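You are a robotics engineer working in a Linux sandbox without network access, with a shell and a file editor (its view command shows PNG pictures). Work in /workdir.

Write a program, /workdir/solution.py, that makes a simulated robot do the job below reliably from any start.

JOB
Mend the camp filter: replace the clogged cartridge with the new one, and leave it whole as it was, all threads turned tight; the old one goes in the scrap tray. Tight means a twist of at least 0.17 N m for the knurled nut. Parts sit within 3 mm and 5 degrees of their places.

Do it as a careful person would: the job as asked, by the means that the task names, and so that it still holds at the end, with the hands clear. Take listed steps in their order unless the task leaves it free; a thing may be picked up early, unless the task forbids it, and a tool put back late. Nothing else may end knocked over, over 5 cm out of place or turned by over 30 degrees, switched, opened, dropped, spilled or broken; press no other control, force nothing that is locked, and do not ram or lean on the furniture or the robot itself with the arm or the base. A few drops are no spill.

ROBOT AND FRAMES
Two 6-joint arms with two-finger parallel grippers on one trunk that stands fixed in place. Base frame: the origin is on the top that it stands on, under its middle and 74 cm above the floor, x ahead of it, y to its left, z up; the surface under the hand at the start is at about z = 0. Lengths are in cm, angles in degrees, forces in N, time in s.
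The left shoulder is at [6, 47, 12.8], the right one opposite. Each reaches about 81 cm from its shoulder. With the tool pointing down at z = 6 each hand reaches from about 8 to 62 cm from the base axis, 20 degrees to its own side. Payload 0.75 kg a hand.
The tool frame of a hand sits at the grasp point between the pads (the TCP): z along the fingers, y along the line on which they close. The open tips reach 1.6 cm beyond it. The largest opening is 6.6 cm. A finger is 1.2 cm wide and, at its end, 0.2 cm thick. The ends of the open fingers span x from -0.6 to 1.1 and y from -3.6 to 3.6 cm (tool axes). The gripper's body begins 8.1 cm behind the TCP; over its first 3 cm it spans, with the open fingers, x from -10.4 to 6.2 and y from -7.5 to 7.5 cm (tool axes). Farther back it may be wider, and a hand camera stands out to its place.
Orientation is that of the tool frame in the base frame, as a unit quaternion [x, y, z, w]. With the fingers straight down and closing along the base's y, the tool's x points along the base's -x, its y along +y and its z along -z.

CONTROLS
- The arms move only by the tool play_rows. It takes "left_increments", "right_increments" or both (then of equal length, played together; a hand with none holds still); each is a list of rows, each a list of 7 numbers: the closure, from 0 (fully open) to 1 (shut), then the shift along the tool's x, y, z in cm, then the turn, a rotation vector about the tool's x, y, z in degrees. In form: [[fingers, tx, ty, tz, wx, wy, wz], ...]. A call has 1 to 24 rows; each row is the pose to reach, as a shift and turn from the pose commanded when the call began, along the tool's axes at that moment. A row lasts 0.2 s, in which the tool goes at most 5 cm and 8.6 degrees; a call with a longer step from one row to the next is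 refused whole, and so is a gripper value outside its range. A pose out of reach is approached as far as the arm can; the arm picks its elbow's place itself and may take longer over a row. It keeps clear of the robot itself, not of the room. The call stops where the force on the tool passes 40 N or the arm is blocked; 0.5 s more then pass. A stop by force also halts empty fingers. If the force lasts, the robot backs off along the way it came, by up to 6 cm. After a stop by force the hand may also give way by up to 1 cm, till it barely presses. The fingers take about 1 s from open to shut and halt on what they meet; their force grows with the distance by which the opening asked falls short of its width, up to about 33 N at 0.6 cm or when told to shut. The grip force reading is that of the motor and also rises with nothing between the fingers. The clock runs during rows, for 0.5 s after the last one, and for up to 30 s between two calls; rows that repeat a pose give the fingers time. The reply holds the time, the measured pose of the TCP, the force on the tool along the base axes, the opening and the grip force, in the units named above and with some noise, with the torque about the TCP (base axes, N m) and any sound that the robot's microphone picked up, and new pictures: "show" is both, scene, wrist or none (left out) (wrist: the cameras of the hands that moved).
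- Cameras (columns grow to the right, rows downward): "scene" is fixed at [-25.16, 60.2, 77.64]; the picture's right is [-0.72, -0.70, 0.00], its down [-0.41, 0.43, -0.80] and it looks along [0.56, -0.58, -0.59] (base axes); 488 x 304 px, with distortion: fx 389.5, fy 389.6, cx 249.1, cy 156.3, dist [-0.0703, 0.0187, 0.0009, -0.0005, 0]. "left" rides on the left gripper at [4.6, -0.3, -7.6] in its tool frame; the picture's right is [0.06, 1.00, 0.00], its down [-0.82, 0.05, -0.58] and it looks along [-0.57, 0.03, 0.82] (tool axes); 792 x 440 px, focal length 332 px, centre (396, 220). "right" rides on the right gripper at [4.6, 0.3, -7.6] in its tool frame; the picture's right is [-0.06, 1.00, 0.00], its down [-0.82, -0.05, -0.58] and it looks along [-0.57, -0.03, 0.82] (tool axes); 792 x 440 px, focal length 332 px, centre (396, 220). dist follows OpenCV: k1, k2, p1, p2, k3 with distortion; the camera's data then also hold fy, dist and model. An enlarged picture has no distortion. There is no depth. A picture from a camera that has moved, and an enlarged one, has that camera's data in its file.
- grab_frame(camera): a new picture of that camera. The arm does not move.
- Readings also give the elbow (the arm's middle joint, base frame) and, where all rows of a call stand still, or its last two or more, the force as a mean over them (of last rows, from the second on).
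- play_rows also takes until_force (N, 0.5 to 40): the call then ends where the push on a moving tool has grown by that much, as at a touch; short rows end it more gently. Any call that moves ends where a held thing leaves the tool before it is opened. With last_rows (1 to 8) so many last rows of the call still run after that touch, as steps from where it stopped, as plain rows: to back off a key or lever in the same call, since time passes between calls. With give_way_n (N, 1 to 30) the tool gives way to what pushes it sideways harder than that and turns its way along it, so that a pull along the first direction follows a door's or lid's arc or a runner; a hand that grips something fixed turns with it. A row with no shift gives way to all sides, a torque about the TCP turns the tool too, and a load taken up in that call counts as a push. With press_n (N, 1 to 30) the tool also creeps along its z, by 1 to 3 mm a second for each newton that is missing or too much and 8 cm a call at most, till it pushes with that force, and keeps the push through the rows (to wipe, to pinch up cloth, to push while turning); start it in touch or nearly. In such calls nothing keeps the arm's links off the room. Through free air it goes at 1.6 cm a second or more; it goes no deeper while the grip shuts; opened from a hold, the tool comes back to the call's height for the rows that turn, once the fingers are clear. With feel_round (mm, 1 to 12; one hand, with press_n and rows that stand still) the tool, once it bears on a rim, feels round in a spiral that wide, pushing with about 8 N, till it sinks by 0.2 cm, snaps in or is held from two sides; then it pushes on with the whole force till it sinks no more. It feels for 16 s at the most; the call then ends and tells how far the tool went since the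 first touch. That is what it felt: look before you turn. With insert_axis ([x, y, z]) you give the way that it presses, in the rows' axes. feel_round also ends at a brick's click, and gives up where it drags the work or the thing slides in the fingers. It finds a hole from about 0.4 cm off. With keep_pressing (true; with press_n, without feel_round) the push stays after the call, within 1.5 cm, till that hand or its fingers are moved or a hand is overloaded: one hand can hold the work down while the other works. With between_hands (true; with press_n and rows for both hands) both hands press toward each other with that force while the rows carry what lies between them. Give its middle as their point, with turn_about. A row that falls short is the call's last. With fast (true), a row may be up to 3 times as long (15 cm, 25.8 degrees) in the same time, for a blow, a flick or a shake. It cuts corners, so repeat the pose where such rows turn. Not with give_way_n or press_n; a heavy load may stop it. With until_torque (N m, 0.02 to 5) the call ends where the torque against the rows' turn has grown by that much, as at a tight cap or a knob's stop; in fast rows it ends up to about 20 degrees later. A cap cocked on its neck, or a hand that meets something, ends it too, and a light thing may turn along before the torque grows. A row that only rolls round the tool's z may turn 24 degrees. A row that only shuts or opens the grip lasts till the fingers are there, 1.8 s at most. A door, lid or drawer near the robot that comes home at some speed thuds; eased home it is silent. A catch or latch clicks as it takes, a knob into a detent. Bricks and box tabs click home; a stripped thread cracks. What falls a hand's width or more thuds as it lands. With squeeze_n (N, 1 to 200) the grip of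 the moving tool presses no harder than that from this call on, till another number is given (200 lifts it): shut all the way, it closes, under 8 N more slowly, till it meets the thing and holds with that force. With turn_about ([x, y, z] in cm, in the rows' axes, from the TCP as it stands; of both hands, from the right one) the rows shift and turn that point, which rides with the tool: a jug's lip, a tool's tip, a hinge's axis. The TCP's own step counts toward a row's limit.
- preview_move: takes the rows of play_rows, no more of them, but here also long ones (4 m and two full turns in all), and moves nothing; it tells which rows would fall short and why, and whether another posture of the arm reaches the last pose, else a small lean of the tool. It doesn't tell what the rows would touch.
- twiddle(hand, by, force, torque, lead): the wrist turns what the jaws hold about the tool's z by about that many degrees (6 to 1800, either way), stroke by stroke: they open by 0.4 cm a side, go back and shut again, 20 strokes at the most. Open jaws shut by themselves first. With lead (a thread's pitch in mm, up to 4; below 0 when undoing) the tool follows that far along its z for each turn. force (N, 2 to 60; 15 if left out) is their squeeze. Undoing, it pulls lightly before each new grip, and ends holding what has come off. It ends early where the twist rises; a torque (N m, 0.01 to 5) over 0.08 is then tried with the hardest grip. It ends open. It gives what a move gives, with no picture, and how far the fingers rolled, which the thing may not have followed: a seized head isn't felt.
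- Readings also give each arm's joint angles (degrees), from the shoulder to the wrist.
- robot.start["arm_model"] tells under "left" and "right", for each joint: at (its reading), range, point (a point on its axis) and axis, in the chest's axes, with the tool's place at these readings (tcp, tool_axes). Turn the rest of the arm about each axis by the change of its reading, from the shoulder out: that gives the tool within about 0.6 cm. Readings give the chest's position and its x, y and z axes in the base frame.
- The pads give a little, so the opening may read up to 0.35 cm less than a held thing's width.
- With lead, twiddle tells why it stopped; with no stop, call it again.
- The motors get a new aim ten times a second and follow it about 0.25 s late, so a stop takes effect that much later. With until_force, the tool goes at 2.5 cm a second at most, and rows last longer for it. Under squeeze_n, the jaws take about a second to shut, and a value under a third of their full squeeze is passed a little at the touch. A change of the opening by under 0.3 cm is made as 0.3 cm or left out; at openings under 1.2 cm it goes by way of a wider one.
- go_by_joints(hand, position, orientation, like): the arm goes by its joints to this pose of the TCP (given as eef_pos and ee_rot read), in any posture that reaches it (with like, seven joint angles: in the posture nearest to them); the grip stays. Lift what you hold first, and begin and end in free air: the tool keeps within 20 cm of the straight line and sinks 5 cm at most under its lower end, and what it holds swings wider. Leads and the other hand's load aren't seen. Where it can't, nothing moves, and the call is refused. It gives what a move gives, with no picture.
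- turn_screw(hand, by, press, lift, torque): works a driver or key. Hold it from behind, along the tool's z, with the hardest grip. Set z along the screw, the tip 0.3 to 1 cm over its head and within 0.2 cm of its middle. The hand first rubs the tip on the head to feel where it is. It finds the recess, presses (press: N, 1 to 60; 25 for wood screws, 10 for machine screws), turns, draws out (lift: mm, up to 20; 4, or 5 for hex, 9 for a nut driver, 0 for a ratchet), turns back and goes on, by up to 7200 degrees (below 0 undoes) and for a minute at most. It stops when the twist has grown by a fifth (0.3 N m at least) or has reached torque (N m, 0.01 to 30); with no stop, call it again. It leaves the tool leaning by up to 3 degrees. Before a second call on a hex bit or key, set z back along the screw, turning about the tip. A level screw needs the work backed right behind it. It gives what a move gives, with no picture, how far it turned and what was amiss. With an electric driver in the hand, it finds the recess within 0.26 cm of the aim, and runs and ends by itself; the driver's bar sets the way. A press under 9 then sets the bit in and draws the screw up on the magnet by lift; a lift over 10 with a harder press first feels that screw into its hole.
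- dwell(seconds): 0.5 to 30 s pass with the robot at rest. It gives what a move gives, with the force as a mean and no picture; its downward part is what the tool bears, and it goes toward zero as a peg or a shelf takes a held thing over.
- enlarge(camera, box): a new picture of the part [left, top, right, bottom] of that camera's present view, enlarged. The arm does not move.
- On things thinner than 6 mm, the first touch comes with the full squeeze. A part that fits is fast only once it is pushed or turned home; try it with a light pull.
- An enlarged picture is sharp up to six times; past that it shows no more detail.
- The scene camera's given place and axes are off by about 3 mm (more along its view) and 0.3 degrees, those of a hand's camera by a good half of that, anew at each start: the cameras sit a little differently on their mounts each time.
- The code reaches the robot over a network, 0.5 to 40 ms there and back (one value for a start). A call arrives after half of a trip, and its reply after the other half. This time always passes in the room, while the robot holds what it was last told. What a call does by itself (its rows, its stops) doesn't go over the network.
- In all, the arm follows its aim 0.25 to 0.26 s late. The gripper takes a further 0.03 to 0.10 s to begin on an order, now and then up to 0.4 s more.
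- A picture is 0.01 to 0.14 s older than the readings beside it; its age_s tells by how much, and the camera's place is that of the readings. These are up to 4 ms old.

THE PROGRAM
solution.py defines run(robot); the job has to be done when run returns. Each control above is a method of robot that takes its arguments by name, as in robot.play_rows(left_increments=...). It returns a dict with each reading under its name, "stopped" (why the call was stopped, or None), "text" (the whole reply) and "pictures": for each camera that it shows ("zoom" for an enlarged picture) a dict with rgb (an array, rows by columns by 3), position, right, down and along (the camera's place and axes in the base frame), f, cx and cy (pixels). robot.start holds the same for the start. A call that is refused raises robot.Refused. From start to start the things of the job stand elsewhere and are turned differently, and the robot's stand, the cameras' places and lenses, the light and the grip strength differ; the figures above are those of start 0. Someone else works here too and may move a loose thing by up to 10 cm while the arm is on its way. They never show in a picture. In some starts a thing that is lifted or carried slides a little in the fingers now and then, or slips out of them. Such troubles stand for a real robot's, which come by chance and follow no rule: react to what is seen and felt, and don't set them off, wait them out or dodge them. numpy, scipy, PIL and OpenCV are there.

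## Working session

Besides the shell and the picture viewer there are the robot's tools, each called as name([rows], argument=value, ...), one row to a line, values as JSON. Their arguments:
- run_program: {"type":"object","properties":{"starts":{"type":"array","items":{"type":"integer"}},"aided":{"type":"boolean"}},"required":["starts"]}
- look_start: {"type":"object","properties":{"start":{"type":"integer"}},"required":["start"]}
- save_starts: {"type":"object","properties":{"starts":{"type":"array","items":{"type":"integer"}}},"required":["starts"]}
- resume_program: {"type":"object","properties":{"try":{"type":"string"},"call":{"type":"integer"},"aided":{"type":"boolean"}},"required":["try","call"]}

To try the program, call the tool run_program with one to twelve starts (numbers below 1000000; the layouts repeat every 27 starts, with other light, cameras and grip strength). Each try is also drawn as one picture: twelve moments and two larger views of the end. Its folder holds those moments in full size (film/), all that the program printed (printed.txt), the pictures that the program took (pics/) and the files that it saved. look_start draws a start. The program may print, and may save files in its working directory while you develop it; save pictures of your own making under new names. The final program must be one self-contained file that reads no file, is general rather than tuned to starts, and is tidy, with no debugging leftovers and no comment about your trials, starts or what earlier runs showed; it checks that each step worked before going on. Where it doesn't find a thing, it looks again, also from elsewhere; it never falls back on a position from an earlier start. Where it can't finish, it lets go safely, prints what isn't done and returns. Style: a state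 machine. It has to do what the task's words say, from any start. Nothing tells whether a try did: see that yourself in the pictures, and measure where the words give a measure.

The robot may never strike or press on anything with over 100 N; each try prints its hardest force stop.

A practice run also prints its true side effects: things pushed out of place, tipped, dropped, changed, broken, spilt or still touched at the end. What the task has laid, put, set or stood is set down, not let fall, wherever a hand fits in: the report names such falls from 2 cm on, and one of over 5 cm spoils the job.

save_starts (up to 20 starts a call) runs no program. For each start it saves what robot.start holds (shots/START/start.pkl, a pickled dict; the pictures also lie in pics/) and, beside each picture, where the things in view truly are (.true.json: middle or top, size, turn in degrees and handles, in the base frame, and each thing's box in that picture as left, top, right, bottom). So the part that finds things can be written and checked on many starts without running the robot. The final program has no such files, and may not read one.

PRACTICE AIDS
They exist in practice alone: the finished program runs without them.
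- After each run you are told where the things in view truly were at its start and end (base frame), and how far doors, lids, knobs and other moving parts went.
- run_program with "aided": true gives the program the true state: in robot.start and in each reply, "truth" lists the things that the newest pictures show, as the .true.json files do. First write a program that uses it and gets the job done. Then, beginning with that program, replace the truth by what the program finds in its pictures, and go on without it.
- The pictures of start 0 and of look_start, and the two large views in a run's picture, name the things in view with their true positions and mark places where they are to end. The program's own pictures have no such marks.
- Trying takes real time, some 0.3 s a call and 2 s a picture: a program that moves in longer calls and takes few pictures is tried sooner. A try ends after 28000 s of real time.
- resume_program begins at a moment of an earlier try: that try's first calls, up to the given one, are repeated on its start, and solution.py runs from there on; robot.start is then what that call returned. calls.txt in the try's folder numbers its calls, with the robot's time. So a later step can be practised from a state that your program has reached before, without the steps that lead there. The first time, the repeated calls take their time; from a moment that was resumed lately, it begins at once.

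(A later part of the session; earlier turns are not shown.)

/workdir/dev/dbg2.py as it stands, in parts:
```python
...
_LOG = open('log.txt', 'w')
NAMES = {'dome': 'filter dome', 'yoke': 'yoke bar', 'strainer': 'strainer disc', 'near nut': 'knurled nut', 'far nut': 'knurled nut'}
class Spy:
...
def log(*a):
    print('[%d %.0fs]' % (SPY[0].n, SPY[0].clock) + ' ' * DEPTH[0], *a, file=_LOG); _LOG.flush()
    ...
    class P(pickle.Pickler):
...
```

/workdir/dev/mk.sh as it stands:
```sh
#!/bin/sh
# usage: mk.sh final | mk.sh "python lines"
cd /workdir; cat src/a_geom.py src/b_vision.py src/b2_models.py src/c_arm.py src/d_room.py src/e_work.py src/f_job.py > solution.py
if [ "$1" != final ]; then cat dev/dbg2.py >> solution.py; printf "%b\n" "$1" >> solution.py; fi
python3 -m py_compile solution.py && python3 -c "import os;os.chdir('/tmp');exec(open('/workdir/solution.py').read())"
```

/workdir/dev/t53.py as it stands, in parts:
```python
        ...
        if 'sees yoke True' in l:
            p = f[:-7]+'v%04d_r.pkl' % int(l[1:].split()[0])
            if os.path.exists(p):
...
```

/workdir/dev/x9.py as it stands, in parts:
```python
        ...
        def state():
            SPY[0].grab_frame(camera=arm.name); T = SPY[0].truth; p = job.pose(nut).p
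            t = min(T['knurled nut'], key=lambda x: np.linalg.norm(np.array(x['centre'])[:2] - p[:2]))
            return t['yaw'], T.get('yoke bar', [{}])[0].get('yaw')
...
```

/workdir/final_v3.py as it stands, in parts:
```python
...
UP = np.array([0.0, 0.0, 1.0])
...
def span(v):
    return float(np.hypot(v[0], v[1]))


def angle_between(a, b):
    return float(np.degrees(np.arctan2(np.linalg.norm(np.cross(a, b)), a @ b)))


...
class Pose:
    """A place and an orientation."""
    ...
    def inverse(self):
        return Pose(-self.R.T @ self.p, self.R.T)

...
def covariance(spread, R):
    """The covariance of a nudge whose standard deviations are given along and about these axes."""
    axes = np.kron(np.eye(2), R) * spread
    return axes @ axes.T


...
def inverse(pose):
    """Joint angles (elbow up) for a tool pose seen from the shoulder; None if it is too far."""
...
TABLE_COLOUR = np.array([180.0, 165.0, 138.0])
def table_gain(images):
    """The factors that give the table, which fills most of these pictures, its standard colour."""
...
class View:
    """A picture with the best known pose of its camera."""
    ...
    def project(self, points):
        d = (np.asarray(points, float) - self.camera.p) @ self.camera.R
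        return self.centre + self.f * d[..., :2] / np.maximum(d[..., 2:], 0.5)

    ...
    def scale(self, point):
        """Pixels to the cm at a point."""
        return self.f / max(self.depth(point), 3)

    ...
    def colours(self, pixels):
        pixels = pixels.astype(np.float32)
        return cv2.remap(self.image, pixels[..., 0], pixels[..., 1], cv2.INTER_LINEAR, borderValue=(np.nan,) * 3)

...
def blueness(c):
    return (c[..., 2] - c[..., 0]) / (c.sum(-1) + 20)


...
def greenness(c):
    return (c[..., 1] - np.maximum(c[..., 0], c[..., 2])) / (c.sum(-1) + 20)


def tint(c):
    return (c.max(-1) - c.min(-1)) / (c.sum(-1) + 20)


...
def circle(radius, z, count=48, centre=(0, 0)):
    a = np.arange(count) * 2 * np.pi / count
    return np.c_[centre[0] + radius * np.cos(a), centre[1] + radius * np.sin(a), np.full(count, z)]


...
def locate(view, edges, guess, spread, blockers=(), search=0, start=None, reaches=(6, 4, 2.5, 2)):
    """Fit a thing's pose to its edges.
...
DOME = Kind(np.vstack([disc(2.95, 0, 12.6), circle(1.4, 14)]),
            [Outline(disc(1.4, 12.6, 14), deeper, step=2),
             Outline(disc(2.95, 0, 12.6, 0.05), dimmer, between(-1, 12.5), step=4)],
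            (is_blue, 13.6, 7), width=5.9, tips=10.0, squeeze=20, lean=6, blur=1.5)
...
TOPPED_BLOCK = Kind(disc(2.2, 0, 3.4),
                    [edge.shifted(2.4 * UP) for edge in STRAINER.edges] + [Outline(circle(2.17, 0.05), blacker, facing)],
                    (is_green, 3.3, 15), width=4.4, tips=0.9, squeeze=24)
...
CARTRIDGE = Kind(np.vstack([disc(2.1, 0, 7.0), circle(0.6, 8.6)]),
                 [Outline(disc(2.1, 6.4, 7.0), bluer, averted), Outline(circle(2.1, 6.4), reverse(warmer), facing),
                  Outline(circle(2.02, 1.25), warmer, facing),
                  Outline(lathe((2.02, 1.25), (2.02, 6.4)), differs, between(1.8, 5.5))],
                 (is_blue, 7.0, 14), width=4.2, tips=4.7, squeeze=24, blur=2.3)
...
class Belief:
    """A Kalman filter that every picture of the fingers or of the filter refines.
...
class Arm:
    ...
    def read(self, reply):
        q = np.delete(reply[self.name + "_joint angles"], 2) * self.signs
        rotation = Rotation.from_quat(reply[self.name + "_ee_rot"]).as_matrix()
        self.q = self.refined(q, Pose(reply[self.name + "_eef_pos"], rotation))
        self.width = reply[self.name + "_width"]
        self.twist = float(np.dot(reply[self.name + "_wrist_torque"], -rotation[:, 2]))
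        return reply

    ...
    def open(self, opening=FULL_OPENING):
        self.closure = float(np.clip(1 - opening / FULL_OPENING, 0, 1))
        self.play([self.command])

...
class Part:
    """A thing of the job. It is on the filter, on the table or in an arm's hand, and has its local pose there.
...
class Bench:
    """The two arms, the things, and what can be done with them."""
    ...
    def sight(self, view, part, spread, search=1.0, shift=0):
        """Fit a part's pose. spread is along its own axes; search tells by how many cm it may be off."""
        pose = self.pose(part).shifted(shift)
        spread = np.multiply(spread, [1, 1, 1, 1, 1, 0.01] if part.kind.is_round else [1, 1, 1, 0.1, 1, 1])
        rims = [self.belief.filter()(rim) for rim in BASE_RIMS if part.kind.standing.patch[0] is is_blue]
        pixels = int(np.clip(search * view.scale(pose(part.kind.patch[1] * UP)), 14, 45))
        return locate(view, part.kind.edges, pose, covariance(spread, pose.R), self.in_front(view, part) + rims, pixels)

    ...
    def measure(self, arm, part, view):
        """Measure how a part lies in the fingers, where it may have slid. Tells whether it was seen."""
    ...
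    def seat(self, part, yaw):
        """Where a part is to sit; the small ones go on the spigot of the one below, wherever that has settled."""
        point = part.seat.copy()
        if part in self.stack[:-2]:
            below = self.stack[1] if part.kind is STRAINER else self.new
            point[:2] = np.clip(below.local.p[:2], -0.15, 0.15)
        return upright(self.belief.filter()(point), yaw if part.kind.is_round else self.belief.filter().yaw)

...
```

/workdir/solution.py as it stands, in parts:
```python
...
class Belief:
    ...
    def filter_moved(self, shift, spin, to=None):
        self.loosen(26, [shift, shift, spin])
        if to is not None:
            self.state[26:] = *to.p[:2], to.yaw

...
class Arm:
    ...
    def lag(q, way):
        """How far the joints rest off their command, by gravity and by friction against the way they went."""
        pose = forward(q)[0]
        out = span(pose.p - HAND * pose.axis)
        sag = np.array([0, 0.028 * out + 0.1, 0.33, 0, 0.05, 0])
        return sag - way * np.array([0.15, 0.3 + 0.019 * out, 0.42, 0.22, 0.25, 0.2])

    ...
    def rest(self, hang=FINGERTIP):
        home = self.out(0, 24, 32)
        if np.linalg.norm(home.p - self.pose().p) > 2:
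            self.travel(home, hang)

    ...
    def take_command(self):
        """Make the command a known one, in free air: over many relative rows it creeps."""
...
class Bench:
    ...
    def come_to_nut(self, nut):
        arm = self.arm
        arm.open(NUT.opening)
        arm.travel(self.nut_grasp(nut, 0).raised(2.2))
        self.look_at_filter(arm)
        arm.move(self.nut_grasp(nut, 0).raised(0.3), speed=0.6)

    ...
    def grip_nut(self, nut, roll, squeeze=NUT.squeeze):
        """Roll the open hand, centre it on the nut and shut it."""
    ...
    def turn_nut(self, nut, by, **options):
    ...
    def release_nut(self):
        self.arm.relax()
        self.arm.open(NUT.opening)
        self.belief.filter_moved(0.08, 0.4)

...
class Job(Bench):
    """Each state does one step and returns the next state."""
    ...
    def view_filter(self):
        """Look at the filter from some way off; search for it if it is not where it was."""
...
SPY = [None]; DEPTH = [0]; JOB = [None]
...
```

```bash
cd /workdir && grep -n "fit dome" runs/052_start339/log.txt; awk '/fit dome/{p=1} /STATE recover/{if(p) exit} p' runs/052_start339/log.txt | sed 's/ \[[-0-9. ]\{50,\}\]$//' | cut -c1-200; echo; awk '/fit dome/{c++} c==2' runs/052_start339/log.txt | head -40 | sed 's/ \[[-0-9. ]\{50,\}\]$//' | cut -c1-200
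```

```text
317:[523 671s] fit dome
367:[595 749s] fit dome
[523 671s] fit dome
[524 671s]  sees dome True 282/0.99 [ 1.26  0.   11.51] tilt [0.66 0.17] true [45.7, -49.4, 27.7] tilt 1 err [ 0.06 -0.36  0.04]
[528 677s]  filter r True 82/1.00 F [ 32.84 -11.46] 82.2 err [ 0.74 -0.16] -0.8 tilt 0
[528 677s]  sees dome True 242/0.88 [ 1.27  0.   11.5 ] tilt [ 0.16 -0.  ] true [32.1, -11.3, 23.9] tilt 0 err [ 0.75 -0.11 -0.06]
[528 677s]  line_up dome 47.17 12 [0. 0. 0.]
[530 678s]   filter r True 88/1.00 F [ 32.84 -11.46] 82.2 err [ 0.74 -0.16] -0.8 tilt 0
[530 678s]   sees dome True 235/0.86 [ 1.27  0.   11.49] tilt [0.15 0.1 ] true [32.1, -11.3, 22.6] tilt 0 err [ 0.76 -0.14 -0.07]
[531 679s]   settled [-0.05  0.01 -0.08] [-0.14  0.21  0.22]
[532 680s]  nod 0.45 -> 0.54 z 26.29 F [-5.4, -7.1, -4.1]
[533 681s]  nod 0.45 -> 0.50 z 25.80 F [-3.1, -4.5, -1.8]
[533 681s]  line_up dome 47.17 0.80 [0. 0. 0.]
[535 684s]   filter r True 264/0.90 F [ 32.84 -11.46] 82.2 err [ 0.74 -0.16] -0.8 tilt 0
[535 684s]   sees dome True 167/0.67 [ 1.24 -0.   11.52] tilt [-0.03  0.15] true [32.2, -11.3, 11.5] tilt 0 err [ 0.81 -0.1  -0.07]
[536 685s]   settled [-0.04  0.03 -0.06] [-0.19  0.23 -0.03]
[537 686s]  nod 0.45 -> 0.51 z 15.17 F [-4.6, -4.6, -0.3]
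[538 687s]  nod 0.45 -> 0.51 z 14.65 F [-2.2, -3.7, 1.1]
[539 688s]  nod 0.45 -> 0.06 z 14.59 F [-9.2, -12.7, 1.3]
[541 689s]  filter r True 342/0.90 F [ 32.87 -11.47] 82.2 err [ 0.77 -0.17] -0.8 tilt 0
[541 689s]  sits dome False [ 0.87 -0.64  0.03]
[541 689s] !! TROUBLE the dome did not go all the way down fit < put_together

[595 749s] fit dome
[596 749s]  sees dome True 277/0.98 [ 1.41  0.04 11.53] tilt [0.72 0.17] true [45.5, -49.4, 27.8] tilt 1 err [-0.02 -0.33  0.09]
[599 754s]  filter r True 78/1.00 F [ 32.82 -11.47] 81.9 err [ 0.72 -0.17] -1.1 tilt 0
[599 754s]  sees dome True 238/0.87 [ 1.42  0.04 11.53] tilt [0.3  0.02] true [32.1, -11.3, 23.9] tilt 0 err [ 0.72 -0.17 -0.02]
[599 754s]  line_up dome 46.88 12 [0. 0. 0.]
[601 755s]   filter r True 84/1.00 F [ 32.82 -11.47] 81.9 err [ 0.72 -0.17] -1.1 tilt 0
[601 755s]   sees dome True 236/0.87 [ 1.42  0.04 11.53] tilt [0.33 0.15] true [32.2, -11.3, 22.5] tilt 0 err [ 0.67 -0.11 -0.02]
[604 760s]   settled [-0.04 -0.03 -0.1 ] [-0.18  0.29  0.06]
[605 761s]  nod 0.45 -> 0.55 z 26.31 F [-4.8, -7.0, -3.6]
[606 762s]  nod 0.45 -> 0.57 z 25.75 F [-5.7, -7.9, -5.0]
[606 762s]  line_up dome 46.88 0.80 [0. 0. 0.]
[608 765s]   filter r True 265/0.90 F [ 32.81 -11.48] 82.0 err [ 0.71 -0.18] -1.0 tilt 0
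[608 765s]   sees dome True 179/0.72 [ 1.4   0.04 11.54] tilt [0.03 0.23] true [32.2, -11.4, 11.4] tilt 0 err [ 0.71 -0.15 -0.03]
[610 767s]   nod -0.15 -> -0.04 z 15.67 F [1.7, 3.6, -6.6]
[611 769s]   settled [ 0.02  0.01 -0.1 ] [-0.26  0.09 -0.01]
[612 770s]  nod 0.45 -> 0.54 z 15.13 F [-3.4, -6.0, 0.0]
[613 771s]  nod 0.45 -> 0.49 z 14.64 F [-6.1, -8.1, -1.5]
[614 772s]  nod 0.45 -> -0.00 z 14.64 F [-6.1, -10.3, 3.8]
[616 773s]  filter r True 333/0.90 F [ 32.82 -11.47] 82.0 err [ 0.72 -0.17] -1.0 tilt 0
[616 773s]  sees dome True 180/0.73 [ 1.41  0.04 11.53] tilt [0.62 0.93] true [32.1, -11.3, 10.1] tilt 1 err [ 0.75 -0.17 -0.06]
[619 776s]  filter r True 221/0.95 F [ 32.81 -11.47] 82.0 err [ 0.71 -0.17] -1.0 tilt 0
[619 776s]  sees dome True 98/0.70 [-0.11 -0.03  2.92] tilt [-0.02 -0.01] true [32.1, -11.4, 10.0] tilt 0 err [ 0.72 -0.19 -0.08]
[619 776s]  strainer shows True
[619 776s] == STATE put_together 06:25:06
[619 776s] take r yoke
[619 776s]  find r yoke
[623 781s]   sees yoke True 25/0.29 [ 42.44 -30.67  -0.22] tilt [-0.01 -0.  ] true [42.1, -30.3, 0.5] tilt 0 err [ 0.34 -0.37 -0.22] yaw err -1.4
[623 781s]  close_on r yoke 23.62 0.00
[627 786s]   sees yoke True 53/0.24 [ 42.66 -30.63  -0.18] tilt [-0.01 -0.  ] true [42.1, -30.3, 0.5] tilt 0 err [ 0.56 -0.33 -0.18] yaw err -1.4
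[629 788s]   sees yoke True 55/0.24 [ 42.68 -30.62  -0.17] tilt [-0.02 -0.01] true [42.1, -30.3, 0.5] tilt 0 err [ 0.58 -0.32 -0.17] yaw err -1.4
[630 790s]   settled [ 0.01 -0.01  0.07] [-0.01  0.05  0.18]
[631 792s]   shut 2.53 25.2 F [2.3, -0.5, 3.3]
[634 796s] fit yoke
[638 799s]  filter r None 15/1.00 F [ 32.81 -11.47] 82.0 err [ 0.71 -0.17] -1.0 tilt 0
[641 801s]  filter r True 21/1.00 F [ 32.81 -11.48] 82.0 err [ 0.71 -0.18] -1.0 tilt 0
[644 803s]  filter r True 130/1.00 F [ 32.81 -11.47] 82.0 err [ 0.71 -0.17] -1.0 tilt 0
[644 803s]  sees yoke True 228/1.00 [0.39 0.04 1.7 ] tilt [-0.13  0.1 ] true [32.2, -11.4, 21.2] tilt 0 err [ 0.72 -0.04 -0.05] yaw err -0.8
[644 803s]  line_up yoke 81.96 1.30 [0. 0. 0.]
[646 804s]   filter r True 121/1.00 F [ 32.81 -11.47] 82.0 err [ 0.71 -0.17] -1.0 tilt 0
[646 804s]   sees yoke True 227/1.00 [0.39 0.04 1.7 ] tilt [-0.1   0.11] true [32.1, -11.4, 19.9] tilt 0 err [ 0.8  -0.1  -0.09] yaw err -1.1
```

```bash
cd /workdir && cat > dev/t54.py <<'EOF'
import glob, re, pickle, zlib, os, sys, time
from multiprocessing import Pool
os.chdir('/tmp'); exec(open(sys.argv[1]).read())
np.set_printoptions(precision=2, suppress=True, linewidth=200)
def load(path):
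    d = pickle.loads(zlib.decompress(open(path,'rb').read()))
    v = View.__new__(View); v.__dict__.update(d); v.image = cv2.imdecode(d['image'],1).astype(np.float32); v.camera = Pose(*d['camera']); return v
class FakeArm:
    name='right'
    def __init__(s,p): s.p=p
    def pose(s): return s.p
def bench(v):
    class R: start=None
    b = Bench.__new__(Bench); b.belief = Belief(); b.belief.state[26:] = v.filter
    arm = FakeArm(Pose(*v.hand)); b.arm = arm
    d = Part("dome", DOME, (0, 0, 3), [12, 0.8]); b.new = Part('new', CARTRIDGE); b.stack=[d]*0+[None,None,d,None]
    d.on = arm; d.local = arm.pose().inverse() @ Pose(*v.parts['dome'][1:]); b.parts=[d]
    return b, arm, d
def one(path):
    v = load(path)
    if v.parts.get('dome',[0])[0] != 'right': return
    b, arm, d = bench(v); P = b.pose(d); way = P.p - b.seat(d,0).p
    if not (span(way)<1.5 and way[2]<11): return
    raw = b.sight(v, d, [0.4,0.4,0.4,3,3,3], 0.5)
    ok = b.measure(arm, d, v); Q = b.pose(d)
    return path[14:], way[2], angle_between(P.axis, raw.pose.axis), raw.share, ok, angle_between(P.axis,Q.axis), span(Q.p-P.p), Q.p[2]-P.p[2], v.truth.get('filter dome',[{}])[0].get('tilt')
paths=[]
for f in sorted(glob.glob('/workdir/runs/0[345]*_start*/log.txt')):
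    p=0
    for l in open(f):
        if 'fit dome' in l: p=1
        if 'STATE' in l: p=0
        if p and ' filter r ' in l:
            q = f[:-7]+'v%04d_r.pkl' % int(l[1:].split()[0])
            if os.path.exists(q): paths.append(q)
with Pool(2) as pool: R=[r for r in pool.map(one, paths, 4) if r]
print(len(R), 'not sure', sum(not r[4] for r in R), 'raw tilt percentiles', np.percentile([r[2] for r in R],[50,90,97,100]))
for r in sorted(R,key=lambda r:-r[6])[:10]: print('%s z %.1f rawtilt %.1f share %.2f ok %s tilt %.1f shift %.2f dz %.2f true tilt %s' % r)
EOF
timeout 550 python3 dev/t54.py /workdir/final_v3.py
```

```text
138 not sure 0 raw tilt percentiles [0.69 2.25 2.46 2.87]
042_start101/v0552_r.pkl z 0.0 rawtilt 2.3 share 0.65 ok True tilt 6.6 shift 1.47 dz 0.03 true tilt 1
038_start20/v0669_r.pkl z 0.0 rawtilt 2.5 share 0.69 ok True tilt 5.7 shift 1.29 dz 0.00 true tilt 1
052_start339/v0541_r.pkl z 0.0 rawtilt 2.3 share 0.69 ok True tilt 5.1 shift 1.16 dz -0.00 true tilt 1
030_start18/v0635_r.pkl z 0.0 rawtilt 1.7 share 0.83 ok True tilt 0.0 shift 0.16 dz -0.01 true tilt 2
040_start101/v0567_r.pkl z -0.0 rawtilt 2.9 share 0.69 ok True tilt 0.0 shift 0.14 dz 0.04 true tilt 1
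033_start15/v0554_r.pkl z -0.1 rawtilt 2.6 share 0.68 ok True tilt 0.0 shift 0.11 dz 0.04 true tilt 1
040_start101/v0731_r.pkl z 0.0 rawtilt 2.3 share 0.65 ok True tilt 0.0 shift 0.09 dz 0.02 true tilt 1
040_start101/v0810_r.pkl z -0.0 rawtilt 2.9 share 0.67 ok True tilt 0.0 shift 0.07 dz 0.01 true tilt 1
033_start15/v0533_r.pkl z 1.3 rawtilt 1.6 share 0.71 ok True tilt 0.0 shift 0.06 dz -0.03 true tilt 0
030_start20/v0527_r.pkl z 1.5 rawtilt 1.1 share 0.74 ok True tilt 0.0 shift 0.06 dz -0.03 true tilt 0
```

```bash
cd /workdir && sed -n '640,938p' runs/051_start336/calls.txt | awk '{k=substr($4,1,1); if($4=="go_by_joints")k="J"; if (k=="p") printf "%s ", $2; else printf "\n%s[%s] ", k, $1}' | cut -c1-260; echo; awk '/STATE start_nuts/{c++} c>=2' runs/052_start336/log.txt | sed 's/ \[[-0-9. ]\{50,\}\]$//' | cut -c1-150 | grep -v "filter r\|sees\|STATE" | head -150
```

```text
g[640] 825.5 826.6 828.9 
g[644] 830.6 
g[646] 831.6 833.1 834.4 
g[650] 836.7 
g[652] 842.3 843.2 
g[655] 844.4 
g[657] 845.1 847.0 849.0 
g[661] 850.9 852.9 854.4 856.6 857.7 858.4 859.3 861.2 
J[670] 862.6 863.5 865.5 
J[674] 867.1 870.2 
g[677] 871.5 873.8 
g[680] 875.3 877.4 
g[683] 878.1 879.0 880.9 882.2 885.5 886.8 888.1 889.0 
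g[692] 890.0 890.9 
g[695] 892.1 
g[697] 892.9 894.8 
g[700] 896.8 898.6 900.2 902.4 903.1 903.8 905.7 
J[708] 907.1 908.0 910.0 
J[712] 914.2 
g[714] 915.5 917.8 
g[717] 919.3 921.2 
g[720] 922.0 923.9 925.2 928.5 929.8 931.1 932.0 
g[728] 933.0 933.9 
g[731] 935.1 
g[733] 936.0 937.1 939.0 940.9 
g[738] 942.9 944.8 946.1 948.4 949.1 950.4 951.7 953.0 953.9 
g[748] 954.7 956.6 958.5 
g[752] 960.5 962.4 964.1 966.4 967.2 968.5 969.2 971.9 972.6 973.5 974.2 975.1 
J[765] 980.9 
g[767] 982.5 984.4 
g[770] 985.2 987.1 988.4 991.7 992.4 993.3 996.6 
g[778] 998.2 1001.5 1002.2 1003.1 1006.4 
g[784] 1008.4 1010.3 1011.6 1014.9 1015.6 1016.5 1019.8 
g[792] 1020.8 1022.1 1025.4 1026.1 1027.0 1030.3 
g[799] 1032.3 1034.2 1035.5 1038.8 1039.5 1040.4 1043.7 
g[807] 1044.7 1046.0 1049.3 1050.0 1050.9 1051.6 1052.5 
J[815] 1058.3 
g[817] 1059.9 1061.8 
g[820] 1063.2 1065.1 1066.6 1069.9 1070.6 1071.5 1075.0 
g[828] 1075.8 1077.3 1080.7 1081.4 1082.5 1085.8 
g[835] 1086.8 1087.9 1088.8 1089.9 1091.8 1093.3 1096.7 1097.4 1098.3 1101.6 
g[846] 1103.0 1106.3 1107.0 1107.9 1111.2 
g[852] 1112.0 1112.9 1114.0 1115.9 1117.4 1120.8 1121.5 1122.5 1125.8 
g[862] 1127.8 1129.8 1131.2 1134.0 1134.7 1135.6 1136.3 1137.2 
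J[871] 1141.0 1141.9 
g[874] 1143.3 1145.2 
g[877] 1146.4 1148.3 1149.4 1150.1 1150.8 1151.5 1152.2 1152.9 1153.6 1154.3 1155.0 1155.8 1156.6 1157.4 1158.1 1158.8 1159.6 1160.3 1161.0 1161.7 1162.4 1163.1 1164.2 1164.9 1165.8 
J[903] 1169.5 1170.4 
g[906] 1171.9 1173.8 
g[909] 1174.6 1175.5 1177.4 1178.5 1179.3 1180.0 1180.7 1181.4 1182.1 1183.0 1184.0 1188.5 
g[922] 1189.6 1192.9 1194.8 
g[926] 1196.8 
g[928] 1198.5 1203.4 1204.1 1204.8 1206.5 1208.8 
J[935] 1212.6 
g[937] 1215.4 

[639 801s] take r far nut
[639 801s]  find r far nut
[643 808s]  close_on r far nut 28.07 0.00
[651 817s]   settled [0.03 0.01 0.01] [ 0.04  0.03 -0.09]
[652 818s]   shut 2.17 18.7 F [4.0, 0.6, -0.1]
[655 822s] start_nut far nut
[659 828s]  line_up far nut 198.46 0.75 [0. 0. 0.]
[663 832s]   settled [-0.01 -0.04  0.12] [0.16 0.24 0.  ]
[667 837s]  nod 0.92 -> 0.50 z 20.93 F [3.3, 3.5, 10.8]
[668 840s]  roll 70 q6 -79.7 lag 0.3 twist 0.02 2.15 F [-8.7, -13.3, -1.7]
[670 842s]  nod -0.50 -> 0.01 z 20.90 F [1.1, 2.2, -13.7]
[672 845s]  roll 230 q6 149.9 lag 0.5 twist 0.05 2.15 F [3.7, 5.5, -0.9]
[680 856s] run_down far nut
[684 860s]  settled [ 0.04 -0.04  0.06] [0.02 0.23 0.04]
[685 862s]  shut 2.3 19.4 F [6.4, 6.9, 2.3]
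[686 865s]  roll 300 q6 148.6 lag 1.0 twist 0.04 2.3 F [1.0, 1.0, -0.2]
[691 871s]  nod 0.18 -> 0.16 z 20.64 F [-1.8, -4.5, 1.5]
[691 871s]  settled [ 0.07 -0.    0.03] [-0.01  0.21 -0.48]
[692 872s]  shut 2.22 18.2 F [-12.0, -16.0, 0.7]
[693 876s]  roll 300 q6 150.4 lag 0.5 twist 0.08 2.15 F [-1.5, -2.0, 2.7]
[699 884s]  settled [-0.02 -0.06  0.03] [-0.54  0.47  0.02]
[700 886s]  shut 2.26 18.7 F [3.2, 1.8, 0.2]
[701 889s]  roll 300 q6 149.8 lag 0.6 twist 0.03 2.26 F [-5.7, -8.7, -5.7]
[706 895s]  nod 0.16 -> 0.17 z 20.43 F [-5.3, -7.3, -1.3]
[707 897s]  settled [ 0.01 -0.03  0.02] [-0.5   0.7   0.05]
[708 898s]  shut 2.3 19.3 F [3.0, 2.3, 0.8]
[709 902s]  roll 300 q6 149.6 lag 1.0 twist 0.04 2.3 F [3.4, 3.9, -0.2]
[713 907s]  settled [-0.06  0.    0.12] [-0.56  0.64  0.18]
[714 908s]  shut 2.15 18.0 F [3.6, 3.1, 2.1]
[715 911s]  roll 300 q6 149.1 lag 0.9 twist 0.05 2.15 F [6.3, 8.1, 3.8]
[720 917s]  nod 0.23 -> 0.10 z 20.41 F [2.9, 2.3, 6.7]
[721 918s]  nod 0.27 -> 0.29 z 20.13 F [-0.7, 0.0, 4.6]
[722 919s]  nod -0.17 -> -0.21 z 20.33 F [10.1, 13.2, 2.7]
[723 921s]  settled [ 0.02 -0.07  0.18] [-0.6   0.68 -0.05]
[724 923s]  shut 2.3 18.0 F [7.2, 8.5, 6.5]
[725 926s]  roll 300 q6 149.9 lag 0.9 twist -0.01 2.3 F [-5.8, -7.3, -3.4]
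[733 937s] run_down near nut
[736 940s]  nod 0.49 -> 0.28 z 20.91 F [0.8, 0.6, 5.3]
[737 941s]  nod 0.42 -> 0.38 z 20.52 F [-5.8, -6.5, -2.0]
[738 942s]  nod -0.14 -> -0.31 z 20.83 F [8.8, 8.1, 1.3]
[739 943s]  nod 0.30 -> 0.20 z 20.63 F [-0.7, -1.2, 1.6]
[740 945s]  settled [-0.04  0.   -0.06] [-0.32  0.32  0.1 ]
[741 946s]  shut 2.3 18.3 F [-5.5, -6.2, -3.5]
[742 949s]  roll 300 q6 149.3 lag 0.7 twist 0.03 2.3 F [2.3, -0.2, 1.4]
[746 954s]  settled [ 0.05 -0.02  0.07] [-0.38  0.22 -0.19]
[747 956s]  shut 2.26 18.1 F [6.0, 6.5, 3.2]
[748 960s]  roll 300 q6 149.7 lag 0.4 twist 0.05 2.2 F [5.2, 3.8, 0.0]
[753 966s]  nod 0.14 -> 0.02 z 20.65 F [0.9, 0.5, 5.1]
[754 968s]  settled [-0.03 -0.    0.13] [-0.41  0.52  0.19]
[755 969s]  shut 2.24 17.8 F [4.7, 3.6, 5.7]
[756 972s]  roll 300 q6 149.5 lag 0.8 twist 0.02 2.22 F [-1.3, -2.6, -0.9]
[761 978s]  settled [-0.01  0.01  0.08] [-0.08 -0.36  0.29]
[762 980s]  shut 2.32 18.6 F [11.7, 7.9, 1.2]
[763 983s]  roll 300 q6 151.0 lag 0.8 twist 0.06 2.32 F [6.1, 4.1, -0.7]
[769 990s]  nod 0.17 -> 0.15 z 20.38 F [-4.7, -3.4, -0.5]
[769 990s]  settled [ 0.09 -0.01  0.02] [ 0.06 -0.03 -0.16]
[770 991s]  shut 2.17 17.9 F [-10.0, -9.0, 0.2]
[771 994s]  roll 300 q6 151.0 lag 0.7 twist 0.02 2.15 F [-3.1, -3.3, -0.1]
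[775 999s]  settled [0.02 0.07 0.03] [-0.06  0.07  0.11]
[776 1001s]  shut 2.26 18.2 F [2.3, 1.8, 0.7]
[777 1004s]  roll 229 q6 77.7 lag 0.7 twist 0.03 2.26 F [1.3, 0.6, -0.2]
[786 1013s] tighten near nut
[789 1016s]  nod 0.23 -> 0.05 z 20.39 F [1.4, 0.4, 4.8]
[790 1017s]  nod 0.35 -> 0.26 z 20.13 F [-4.6, -3.2, 0.3]
[791 1019s]  settled [ 0.01  0.02 -0.08] [-0.42  0.08  0.08]
[792 1020s]  shut 2.22 33.0 F [1.9, 1.5, 0.3]
[793 1021s]  roll 5 q6 -144.9 lag 0.7 twist 0.08 2.22 F [2.7, 1.5, -0.5]
[794 1022s]  roll 5 q6 -139.8 lag 0.6 twist 0.05 2.22 F [3.1, 1.7, 0.0]
[795 1022s]  roll 5 q6 -134.8 lag 0.6 twist 0.05 2.22 F [5.7, 4.9, 3.5]
[796 1023s]  roll 20 q6 -114.9 lag 0.7 twist 0.03 2.22 F [-1.3, -3.6, -3.6]
[797 1024s]  roll 20 q6 -95.0 lag 0.8 twist 0.07 2.22 F [-3.0, -2.4, -3.5]
[798 1024s]  roll 20 q6 -74.9 lag 0.7 twist 0.02 2.22 F [-2.3, -2.9, -4.0]
[799 1025s]  roll 20 q6 -54.8 lag 0.6 twist 0.01 2.22 F [-2.8, -4.7, -3.4]
[800 1026s]  roll 20 q6 -34.9 lag 0.7 twist 0.02 2.22 F [2.3, 0.6, 0.2]
[801 1027s]  roll 20 q6 -14.5 lag 0.3 twist 0.05 2.22 F [1.7, 0.3, 0.6]
[802 1028s]  roll 20 q6 5.3 lag 0.5 twist 0.05 2.22 F [2.1, -0.4, 0.8]
[803 1028s]  roll 20 q6 25.2 lag 0.6 twist 0.04 2.22 F [-1.3, -3.6, -2.6]
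[804 1029s]  roll 20 q6 45.1 lag 0.7 twist 0.05 2.22 F [1.3, 0.9, -1.6]
[805 1030s]  roll 20 q6 64.8 lag 1.0 twist 0.09 2.22 F [2.6, 2.7, 0.4]
[806 1030s]  roll 20 q6 84.8 lag 1.0 twist 0.15 2.2 F [3.8, 0.0, -0.3]
[807 1031s]  roll 5 q6 89.9 lag 0.9 twist 0.21 2.2 F [3.1, 0.8, -0.2]
[808 1032s]  roll 5 q6 94.7 lag 1.1 twist 0.27 2.2 F [2.7, 0.3, -0.8]
[809 1032s]  roll 5 q6 99.5 lag 1.3 twist 0.25 2.2 F [4.6, 0.3, 1.9]
[810 1033s]  roll 5 q6 104.5 lag 1.3 twist 0.31 2.2 F [-1.9, -4.9, 0.1]
[811 1034s]  roll 5 q6 109.3 lag 1.5 twist 0.34 2.2 F [-2.1, -5.3, 0.7]
[820 1044s] tighten far nut
[823 1047s]  nod 0.49 -> 0.39 z 20.30 F [-4.0, -5.9, -0.2]
[824 1049s]  settled [-0.01 -0.02  0.06] [-0.04  0.23 -0.05]
[825 1050s]  shut 2.26 33.0 F [-0.5, -1.6, 0.5]
[826 1051s]  roll 5 q6 -146.2 lag 1.2 twist 0.17 2.26 F [-3.4, -5.2, 0.0]
[827 1052s]  roll 5 q6 -140.9 lag 0.9 twist 0.24 2.26 F [4.2, 2.7, 0.8]
[828 1052s]  roll 5 q6 -135.8 lag 0.8 twist 0.21 2.26 F [-9.4, -13.1, -9.0]
[829 1053s]  roll 5 q6 -131.1 lag 1.1 twist 0.21 2.26 F [0.4, -2.0, -0.6]
[830 1054s]  roll 5 q6 -126.2 lag 1.2 twist 0.22 2.26 F [10.7, 13.1, 7.9]
[831 1055s]  roll 5 q6 -121.0 lag 1.0 twist 0.20 2.24 F [7.8, 9.2, 3.5]
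[832 1055s]  roll 5 q6 -115.7 lag 0.7 twist 0.16 2.22 F [-4.4, -6.3, -4.0]
[833 1056s]  roll 5 q6 -110.3 lag 0.3 twist 0.06 2.15 F [-8.7, -11.8, -8.8]
[834 1057s]  roll 20 q6 -91.8 lag 1.8 twist 0.28 2.13 F [-2.9, -5.1, -3.0]
[835 1057s]  roll 5 q6 -86.5 lag 1.5 twist 0.34 2.13 F [-10.6, -12.8, -9.5]
[837 1059s] slide P[38.06 -5.22  0.  ]
[837 1059s]  view_filter
[852 1082s]  view_filter
```

```bash
cd /workdir && ls runs/052_start336/*put_back*; cat > dev/x11.py <<'EOF'

def _state(job, nut):
    SPY[0].grab_frame(camera=job.arm.name); T = SPY[0].truth; p = job.pose(nut).p
    t = min(T['knurled nut'], key=lambda x: np.linalg.norm(np.array(x['centre'])[:2] - p[:2]))
    return t['yaw'], t['centre']
def _pb(job):
    arm = job.arm
    arm.read(SPY[0].start); arm.command = arm.q - arm.lag(arm.q, 0); arm.take_command()
    job.belief.filter_moved(1.5, 5); job.view_filter(); job.view_filter()
    nut = job.nuts[1]
    job.come_to_nut(nut); job.grip_nut(nut, -60, squeeze=200)
    log('CHECK start', _state(job, nut))
    for k in range(4):
        job.turn_nut(nut, 3); log('CHECK q6 %.1f twist %.2f' % (arm.q[5], arm.twist), _state(job, nut), arm.width)
    for k in range(14):
        job.turn_nut(nut, -6); log('CHECK q6 %.1f twist %.2f' % (arm.q[5], arm.twist), _state(job, nut), arm.width)
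    job.release_nut()
    arm.rest()
Job.put_back = _pb
EOF
dev/mk.sh "RESUME='052_start336/s0837_put_back.pk'; KEEP=False" && cat dev/x11.py >> solution.py && python3 -m py_compile solution.py && sed -n 918,923p runs/051_start336/calls.txt
```

```text
runs/052_start336/s0837_put_back.pk
918 1182.1 s play_rows
919 1183.0 s play_rows
920 1184.0 s play_rows
921 1188.5 s play_rows
922 1188.5 s grab_frame
923 1189.6 s play_rows
```

resume_program(try="051_start336", call=921, aided=true)

```text
start 336: the program ran to its end; ended at 1228 s after 60 calls; force stops 2, the hardest at 40 N; side effects: wf base was pushed out of place; picture: runs/053_start336/film.png
truly, at the start (base frame, cm): new cartridge middle [37.7, -22.7, 4.3], turned 168.0 degrees; carbon block middle [37.0, -5.0, 13.2], turned -90.0 degrees; strainer disc middle [37.0, -5.0, 14.5], turned -90.0 degrees; filter dome middle [37.0, -5.0, 10.0], turned -90.0 degrees; yoke bar middle [37.0, -5.0, 17.5], turned -90.0 degrees; knurled nut middle [37.0, 0.2, 18.8], turned -90.0 degrees; knurled nut middle [37.0, -10.2, 18.8], turned -90.0 degrees; clogged cartridge middle [37.0, -5.0, 8.1], turned -90.0 degrees; scrap top [38.0, 22.0, 0.4], turned -90.0 degrees; filter base middle [37.0, -5.0, 9.4], turned -90.0 degrees; scrap tray middle [38.0, 22.0, 1.3], turned -90.0 degrees
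truly, at the end (base frame, cm): new cartridge middle [36.2, -15.4, 8.1], turned -90.0 degrees; seal ring middle [36.2, -15.3, 11.2], turned -94.0 degrees; carbon block middle [36.2, -15.3, 13.2], turned -94.0 degrees; strainer disc middle [36.2, -15.4, 14.5], turned -95.0 degrees; filter dome middle [36.2, -15.4, 10.0], turned -95.0 degrees; yoke bar middle [36.3, -15.3, 17.5], turned -93.0 degrees; knurled nut middle [36.6, -10.2, 18.9], turned -17.0 degrees; knurled nut middle [35.9, -20.6, 18.8], turned 39.0 degrees; clogged cartridge middle [37.6, 21.9, 4.7], turned -28.0 degrees; scrap top [38.0, 22.0, 0.4], turned -90.0 degrees; scrap tray middle [38.0, 22.0, 1.3], turned -90.0 degrees; filter base middle [36.2, -15.4, 9.4], turned -94.0 degrees
calls 897 clock 1228.1
```

```bash
cd /workdir && grep -E "CHECK|ROBOT|TROUBLE|Error" runs/053_start336/log.txt
```

```text
[855 1203s] CHECK start (-86.0, [36.6, -10.2, 18.9])
[857 1203s] CHECK q6 -58.8 twist 0.23 (-88.0, [36.6, -10.2, 18.9]) 2.15
[859 1204s] CHECK q6 -56.0 twist 0.26 (-91.0, [36.6, -10.2, 18.9]) 2.15
[861 1205s] CHECK q6 -53.2 twist 0.23 (-94.0, [36.6, -10.2, 18.9]) 2.15
[863 1206s] CHECK q6 -50.2 twist 0.25 (-97.0, [36.6, -10.2, 18.9]) 2.15
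[865 1206s] CHECK q6 -53.6 twist -0.26 (-95.0, [36.6, -10.2, 18.9]) 2.13
[867 1207s] CHECK q6 -59.9 twist -0.20 (-89.0, [36.6, -10.2, 18.9]) 2.13
[869 1208s] CHECK q6 -65.9 twist -0.17 (-83.0, [36.6, -10.2, 18.9]) 2.13
[871 1208s] CHECK q6 -71.8 twist -0.18 (-77.0, [36.6, -10.2, 18.9]) 2.13
[873 1209s] CHECK q6 -77.9 twist -0.14 (-71.0, [36.6, -10.2, 18.9]) 2.13
[875 1210s] CHECK q6 -84.0 twist -0.17 (-65.0, [36.6, -10.2, 18.9]) 2.13
[877 1211s] CHECK q6 -89.8 twist -0.14 (-60.0, [36.6, -10.2, 18.9]) 2.13
[879 1211s] CHECK q6 -96.0 twist -0.19 (-54.0, [36.6, -10.2, 18.9]) 2.13
[881 1212s] CHECK q6 -102.0 twist -0.18 (-48.0, [36.6, -10.2, 18.9]) 2.13
[883 1213s] CHECK q6 -107.8 twist -0.11 (-42.0, [36.6, -10.2, 18.9]) 2.13
[885 1214s] CHECK q6 -114.1 twist -0.17 (-36.0, [36.6, -10.2, 18.9]) 2.13
[887 1214s] CHECK q6 -120.1 twist -0.11 (-30.0, [36.6, -10.2, 18.9]) 2.13
[889 1215s] CHECK q6 -126.0 twist -0.11 (-24.0, [36.6, -10.2, 18.9]) 2.13
[891 1216s] CHECK q6 -132.3 twist -0.11 (-18.0, [36.6, -10.2, 18.9]) 2.13
```

```bash
cd /workdir && cat > dev/t55.py <<'EOF'
import glob, re, pickle, zlib, os, sys, time, json
from multiprocessing import Pool
os.chdir('/tmp'); exec(open('/workdir/final_v3.py').read())
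np.set_printoptions(precision=3, suppress=True, linewidth=200)
def load(path):
    d = pickle.loads(zlib.decompress(open(path,'rb').read()))
    v = View.__new__(View); v.__dict__.update(d); v.image = cv2.imdecode(d['image'],1).astype(np.float32); v.camera = Pose(*d['camera']); return v
def feats(v, pose):
    hole = v.colours(v.project(pose(circle(0.2, 3.3, 6)))[None])[0]
    c = np.median(hole, 0)
    ring = np.median(v.colours(v.project(pose(circle(2.08, 3.4, 12)))[None])[0], 0)
    return c.sum()/TABLE_COLOUR.sum(), float(tint(c)), float(greenness(c)), float(blueness(c)), c.sum()/ring.sum()
def one(path):
    v = load(path)
    if 'carbon block' not in v.parts or 'strainer disc' in v.parts: return
    on,p,R = v.parts['carbon block']; P = Pose(p,R)
    s = locate(v, TOPPED_BLOCK.edges, P, covariance([.6,.6,.3,1,1,.01],R), [], int(np.clip(v.scale(P(3.3*UP)),14,45)))
    if s.sure: return (path[14:], on, v.scale(s.pose(3.3*UP)), *feats(v, s.pose))
paths=[]
for f in sorted(glob.glob('/workdir/runs/0[345]*_start*/log.txt')):
    for l in open(f):
        if 'sees carbon block True' in l:
            q = f[:-7]+'v%04d_r.pkl' % int(l[1:].split()[0])
            if os.path.exists(q): paths.append(q)
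with Pool(2) as pool: R=[r for r in pool.map(one, sorted(set(paths)), 8) if r]
for on in ('filter','table','right'):
    A=np.array([r[3:] for r in R if r[1]==on]); print(on, len(A)); print(np.nanpercentile(A,[0,1,50,99,100],axis=0).T)
for r in sorted(R,key=lambda r:-r[3])[:6]: print(r[:2], np.array(r[2:]))
for i,px in (('386',(263,722-586)),('392',(791-528,713-586)),('402',(1323-1056,677-586))):
    im=cv2.imread(f'/workdir/runs/051_start342/pics/{i}_right.png')[...,::-1].astype(float)
    g=table_gain([cv2.imread(f'/workdir/runs/051_start342/pics/{k}_right.png')[...,::-1].astype(float) for k in ('035','037','039','042','044','046')])
    u,w=int(px[0]*1.5),int(px[1]*1.5); c=np.median((im*g)[w-4:w+5,u-4:u+5].reshape(-1,3),0)
    print(i, c.sum()/TABLE_COLOUR.sum(), tint(c), greenness(c), blueness(c))
EOF
timeout 560 python3 dev/t55.py
```

```text
filter 239
[[ 0.116  0.122  0.21   0.319  0.329]
 [ 0.001  0.006  0.026  0.053  0.057]
 [-0.028 -0.026 -0.004  0.021  0.024]
 [-0.057 -0.053 -0.023  0.009  0.014]
 [ 0.329  0.347  0.428  0.522  0.538]]
table 282
[[ 0.111  0.139  0.233  0.428  0.561]
 [ 0.001  0.002  0.021  0.048  0.053]
 [-0.03  -0.025 -0.003  0.019  0.025]
 [-0.053 -0.048 -0.019  0.013  0.028]
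 [ 0.309  0.344  0.437  0.624  0.702]]
right 492
[[ 0.092  0.104  0.166  0.302  0.373]
 [ 0.     0.004  0.029  0.054  0.162]
 [-0.031 -0.028 -0.003  0.024  0.144]
 [-0.055 -0.052 -0.026  0.01   0.019]
 [ 0.269  0.347  0.448  0.701  0.729]]
('039_start26/v0612_r.pkl', 'table') [11.621  0.561  0.014  0.006  0.008  0.702]
('039_start12/v0579_r.pkl', 'table') [11.868  0.463  0.036 -0.024 -0.036  0.624]
('033_start13/v0493_r.pkl', 'table') [11.571  0.431  0.028  0.011 -0.017  0.558]
('040_start106/v0492_r.pkl', 'table') [11.76   0.428  0.034 -0.008 -0.034  0.551]
('038_start1/v0523_r.pkl', 'table') [11.617  0.416  0.028  0.005 -0.022  0.539]
('039_start26/v0616_r.pkl', 'table') [28.574  0.414  0.01   0.009 -0.001  0.577]
386 0.16978793926139488 0.01315581331636736 -0.0018267695359508343 -0.01315581331636736
392 0.8320199062294543 0.09185300630564602 -0.030496496652123804 -0.09185300630564602
402 0.5431339411560699 0.10327219670032421 -0.03483485236720726 -0.10327219670032421
```

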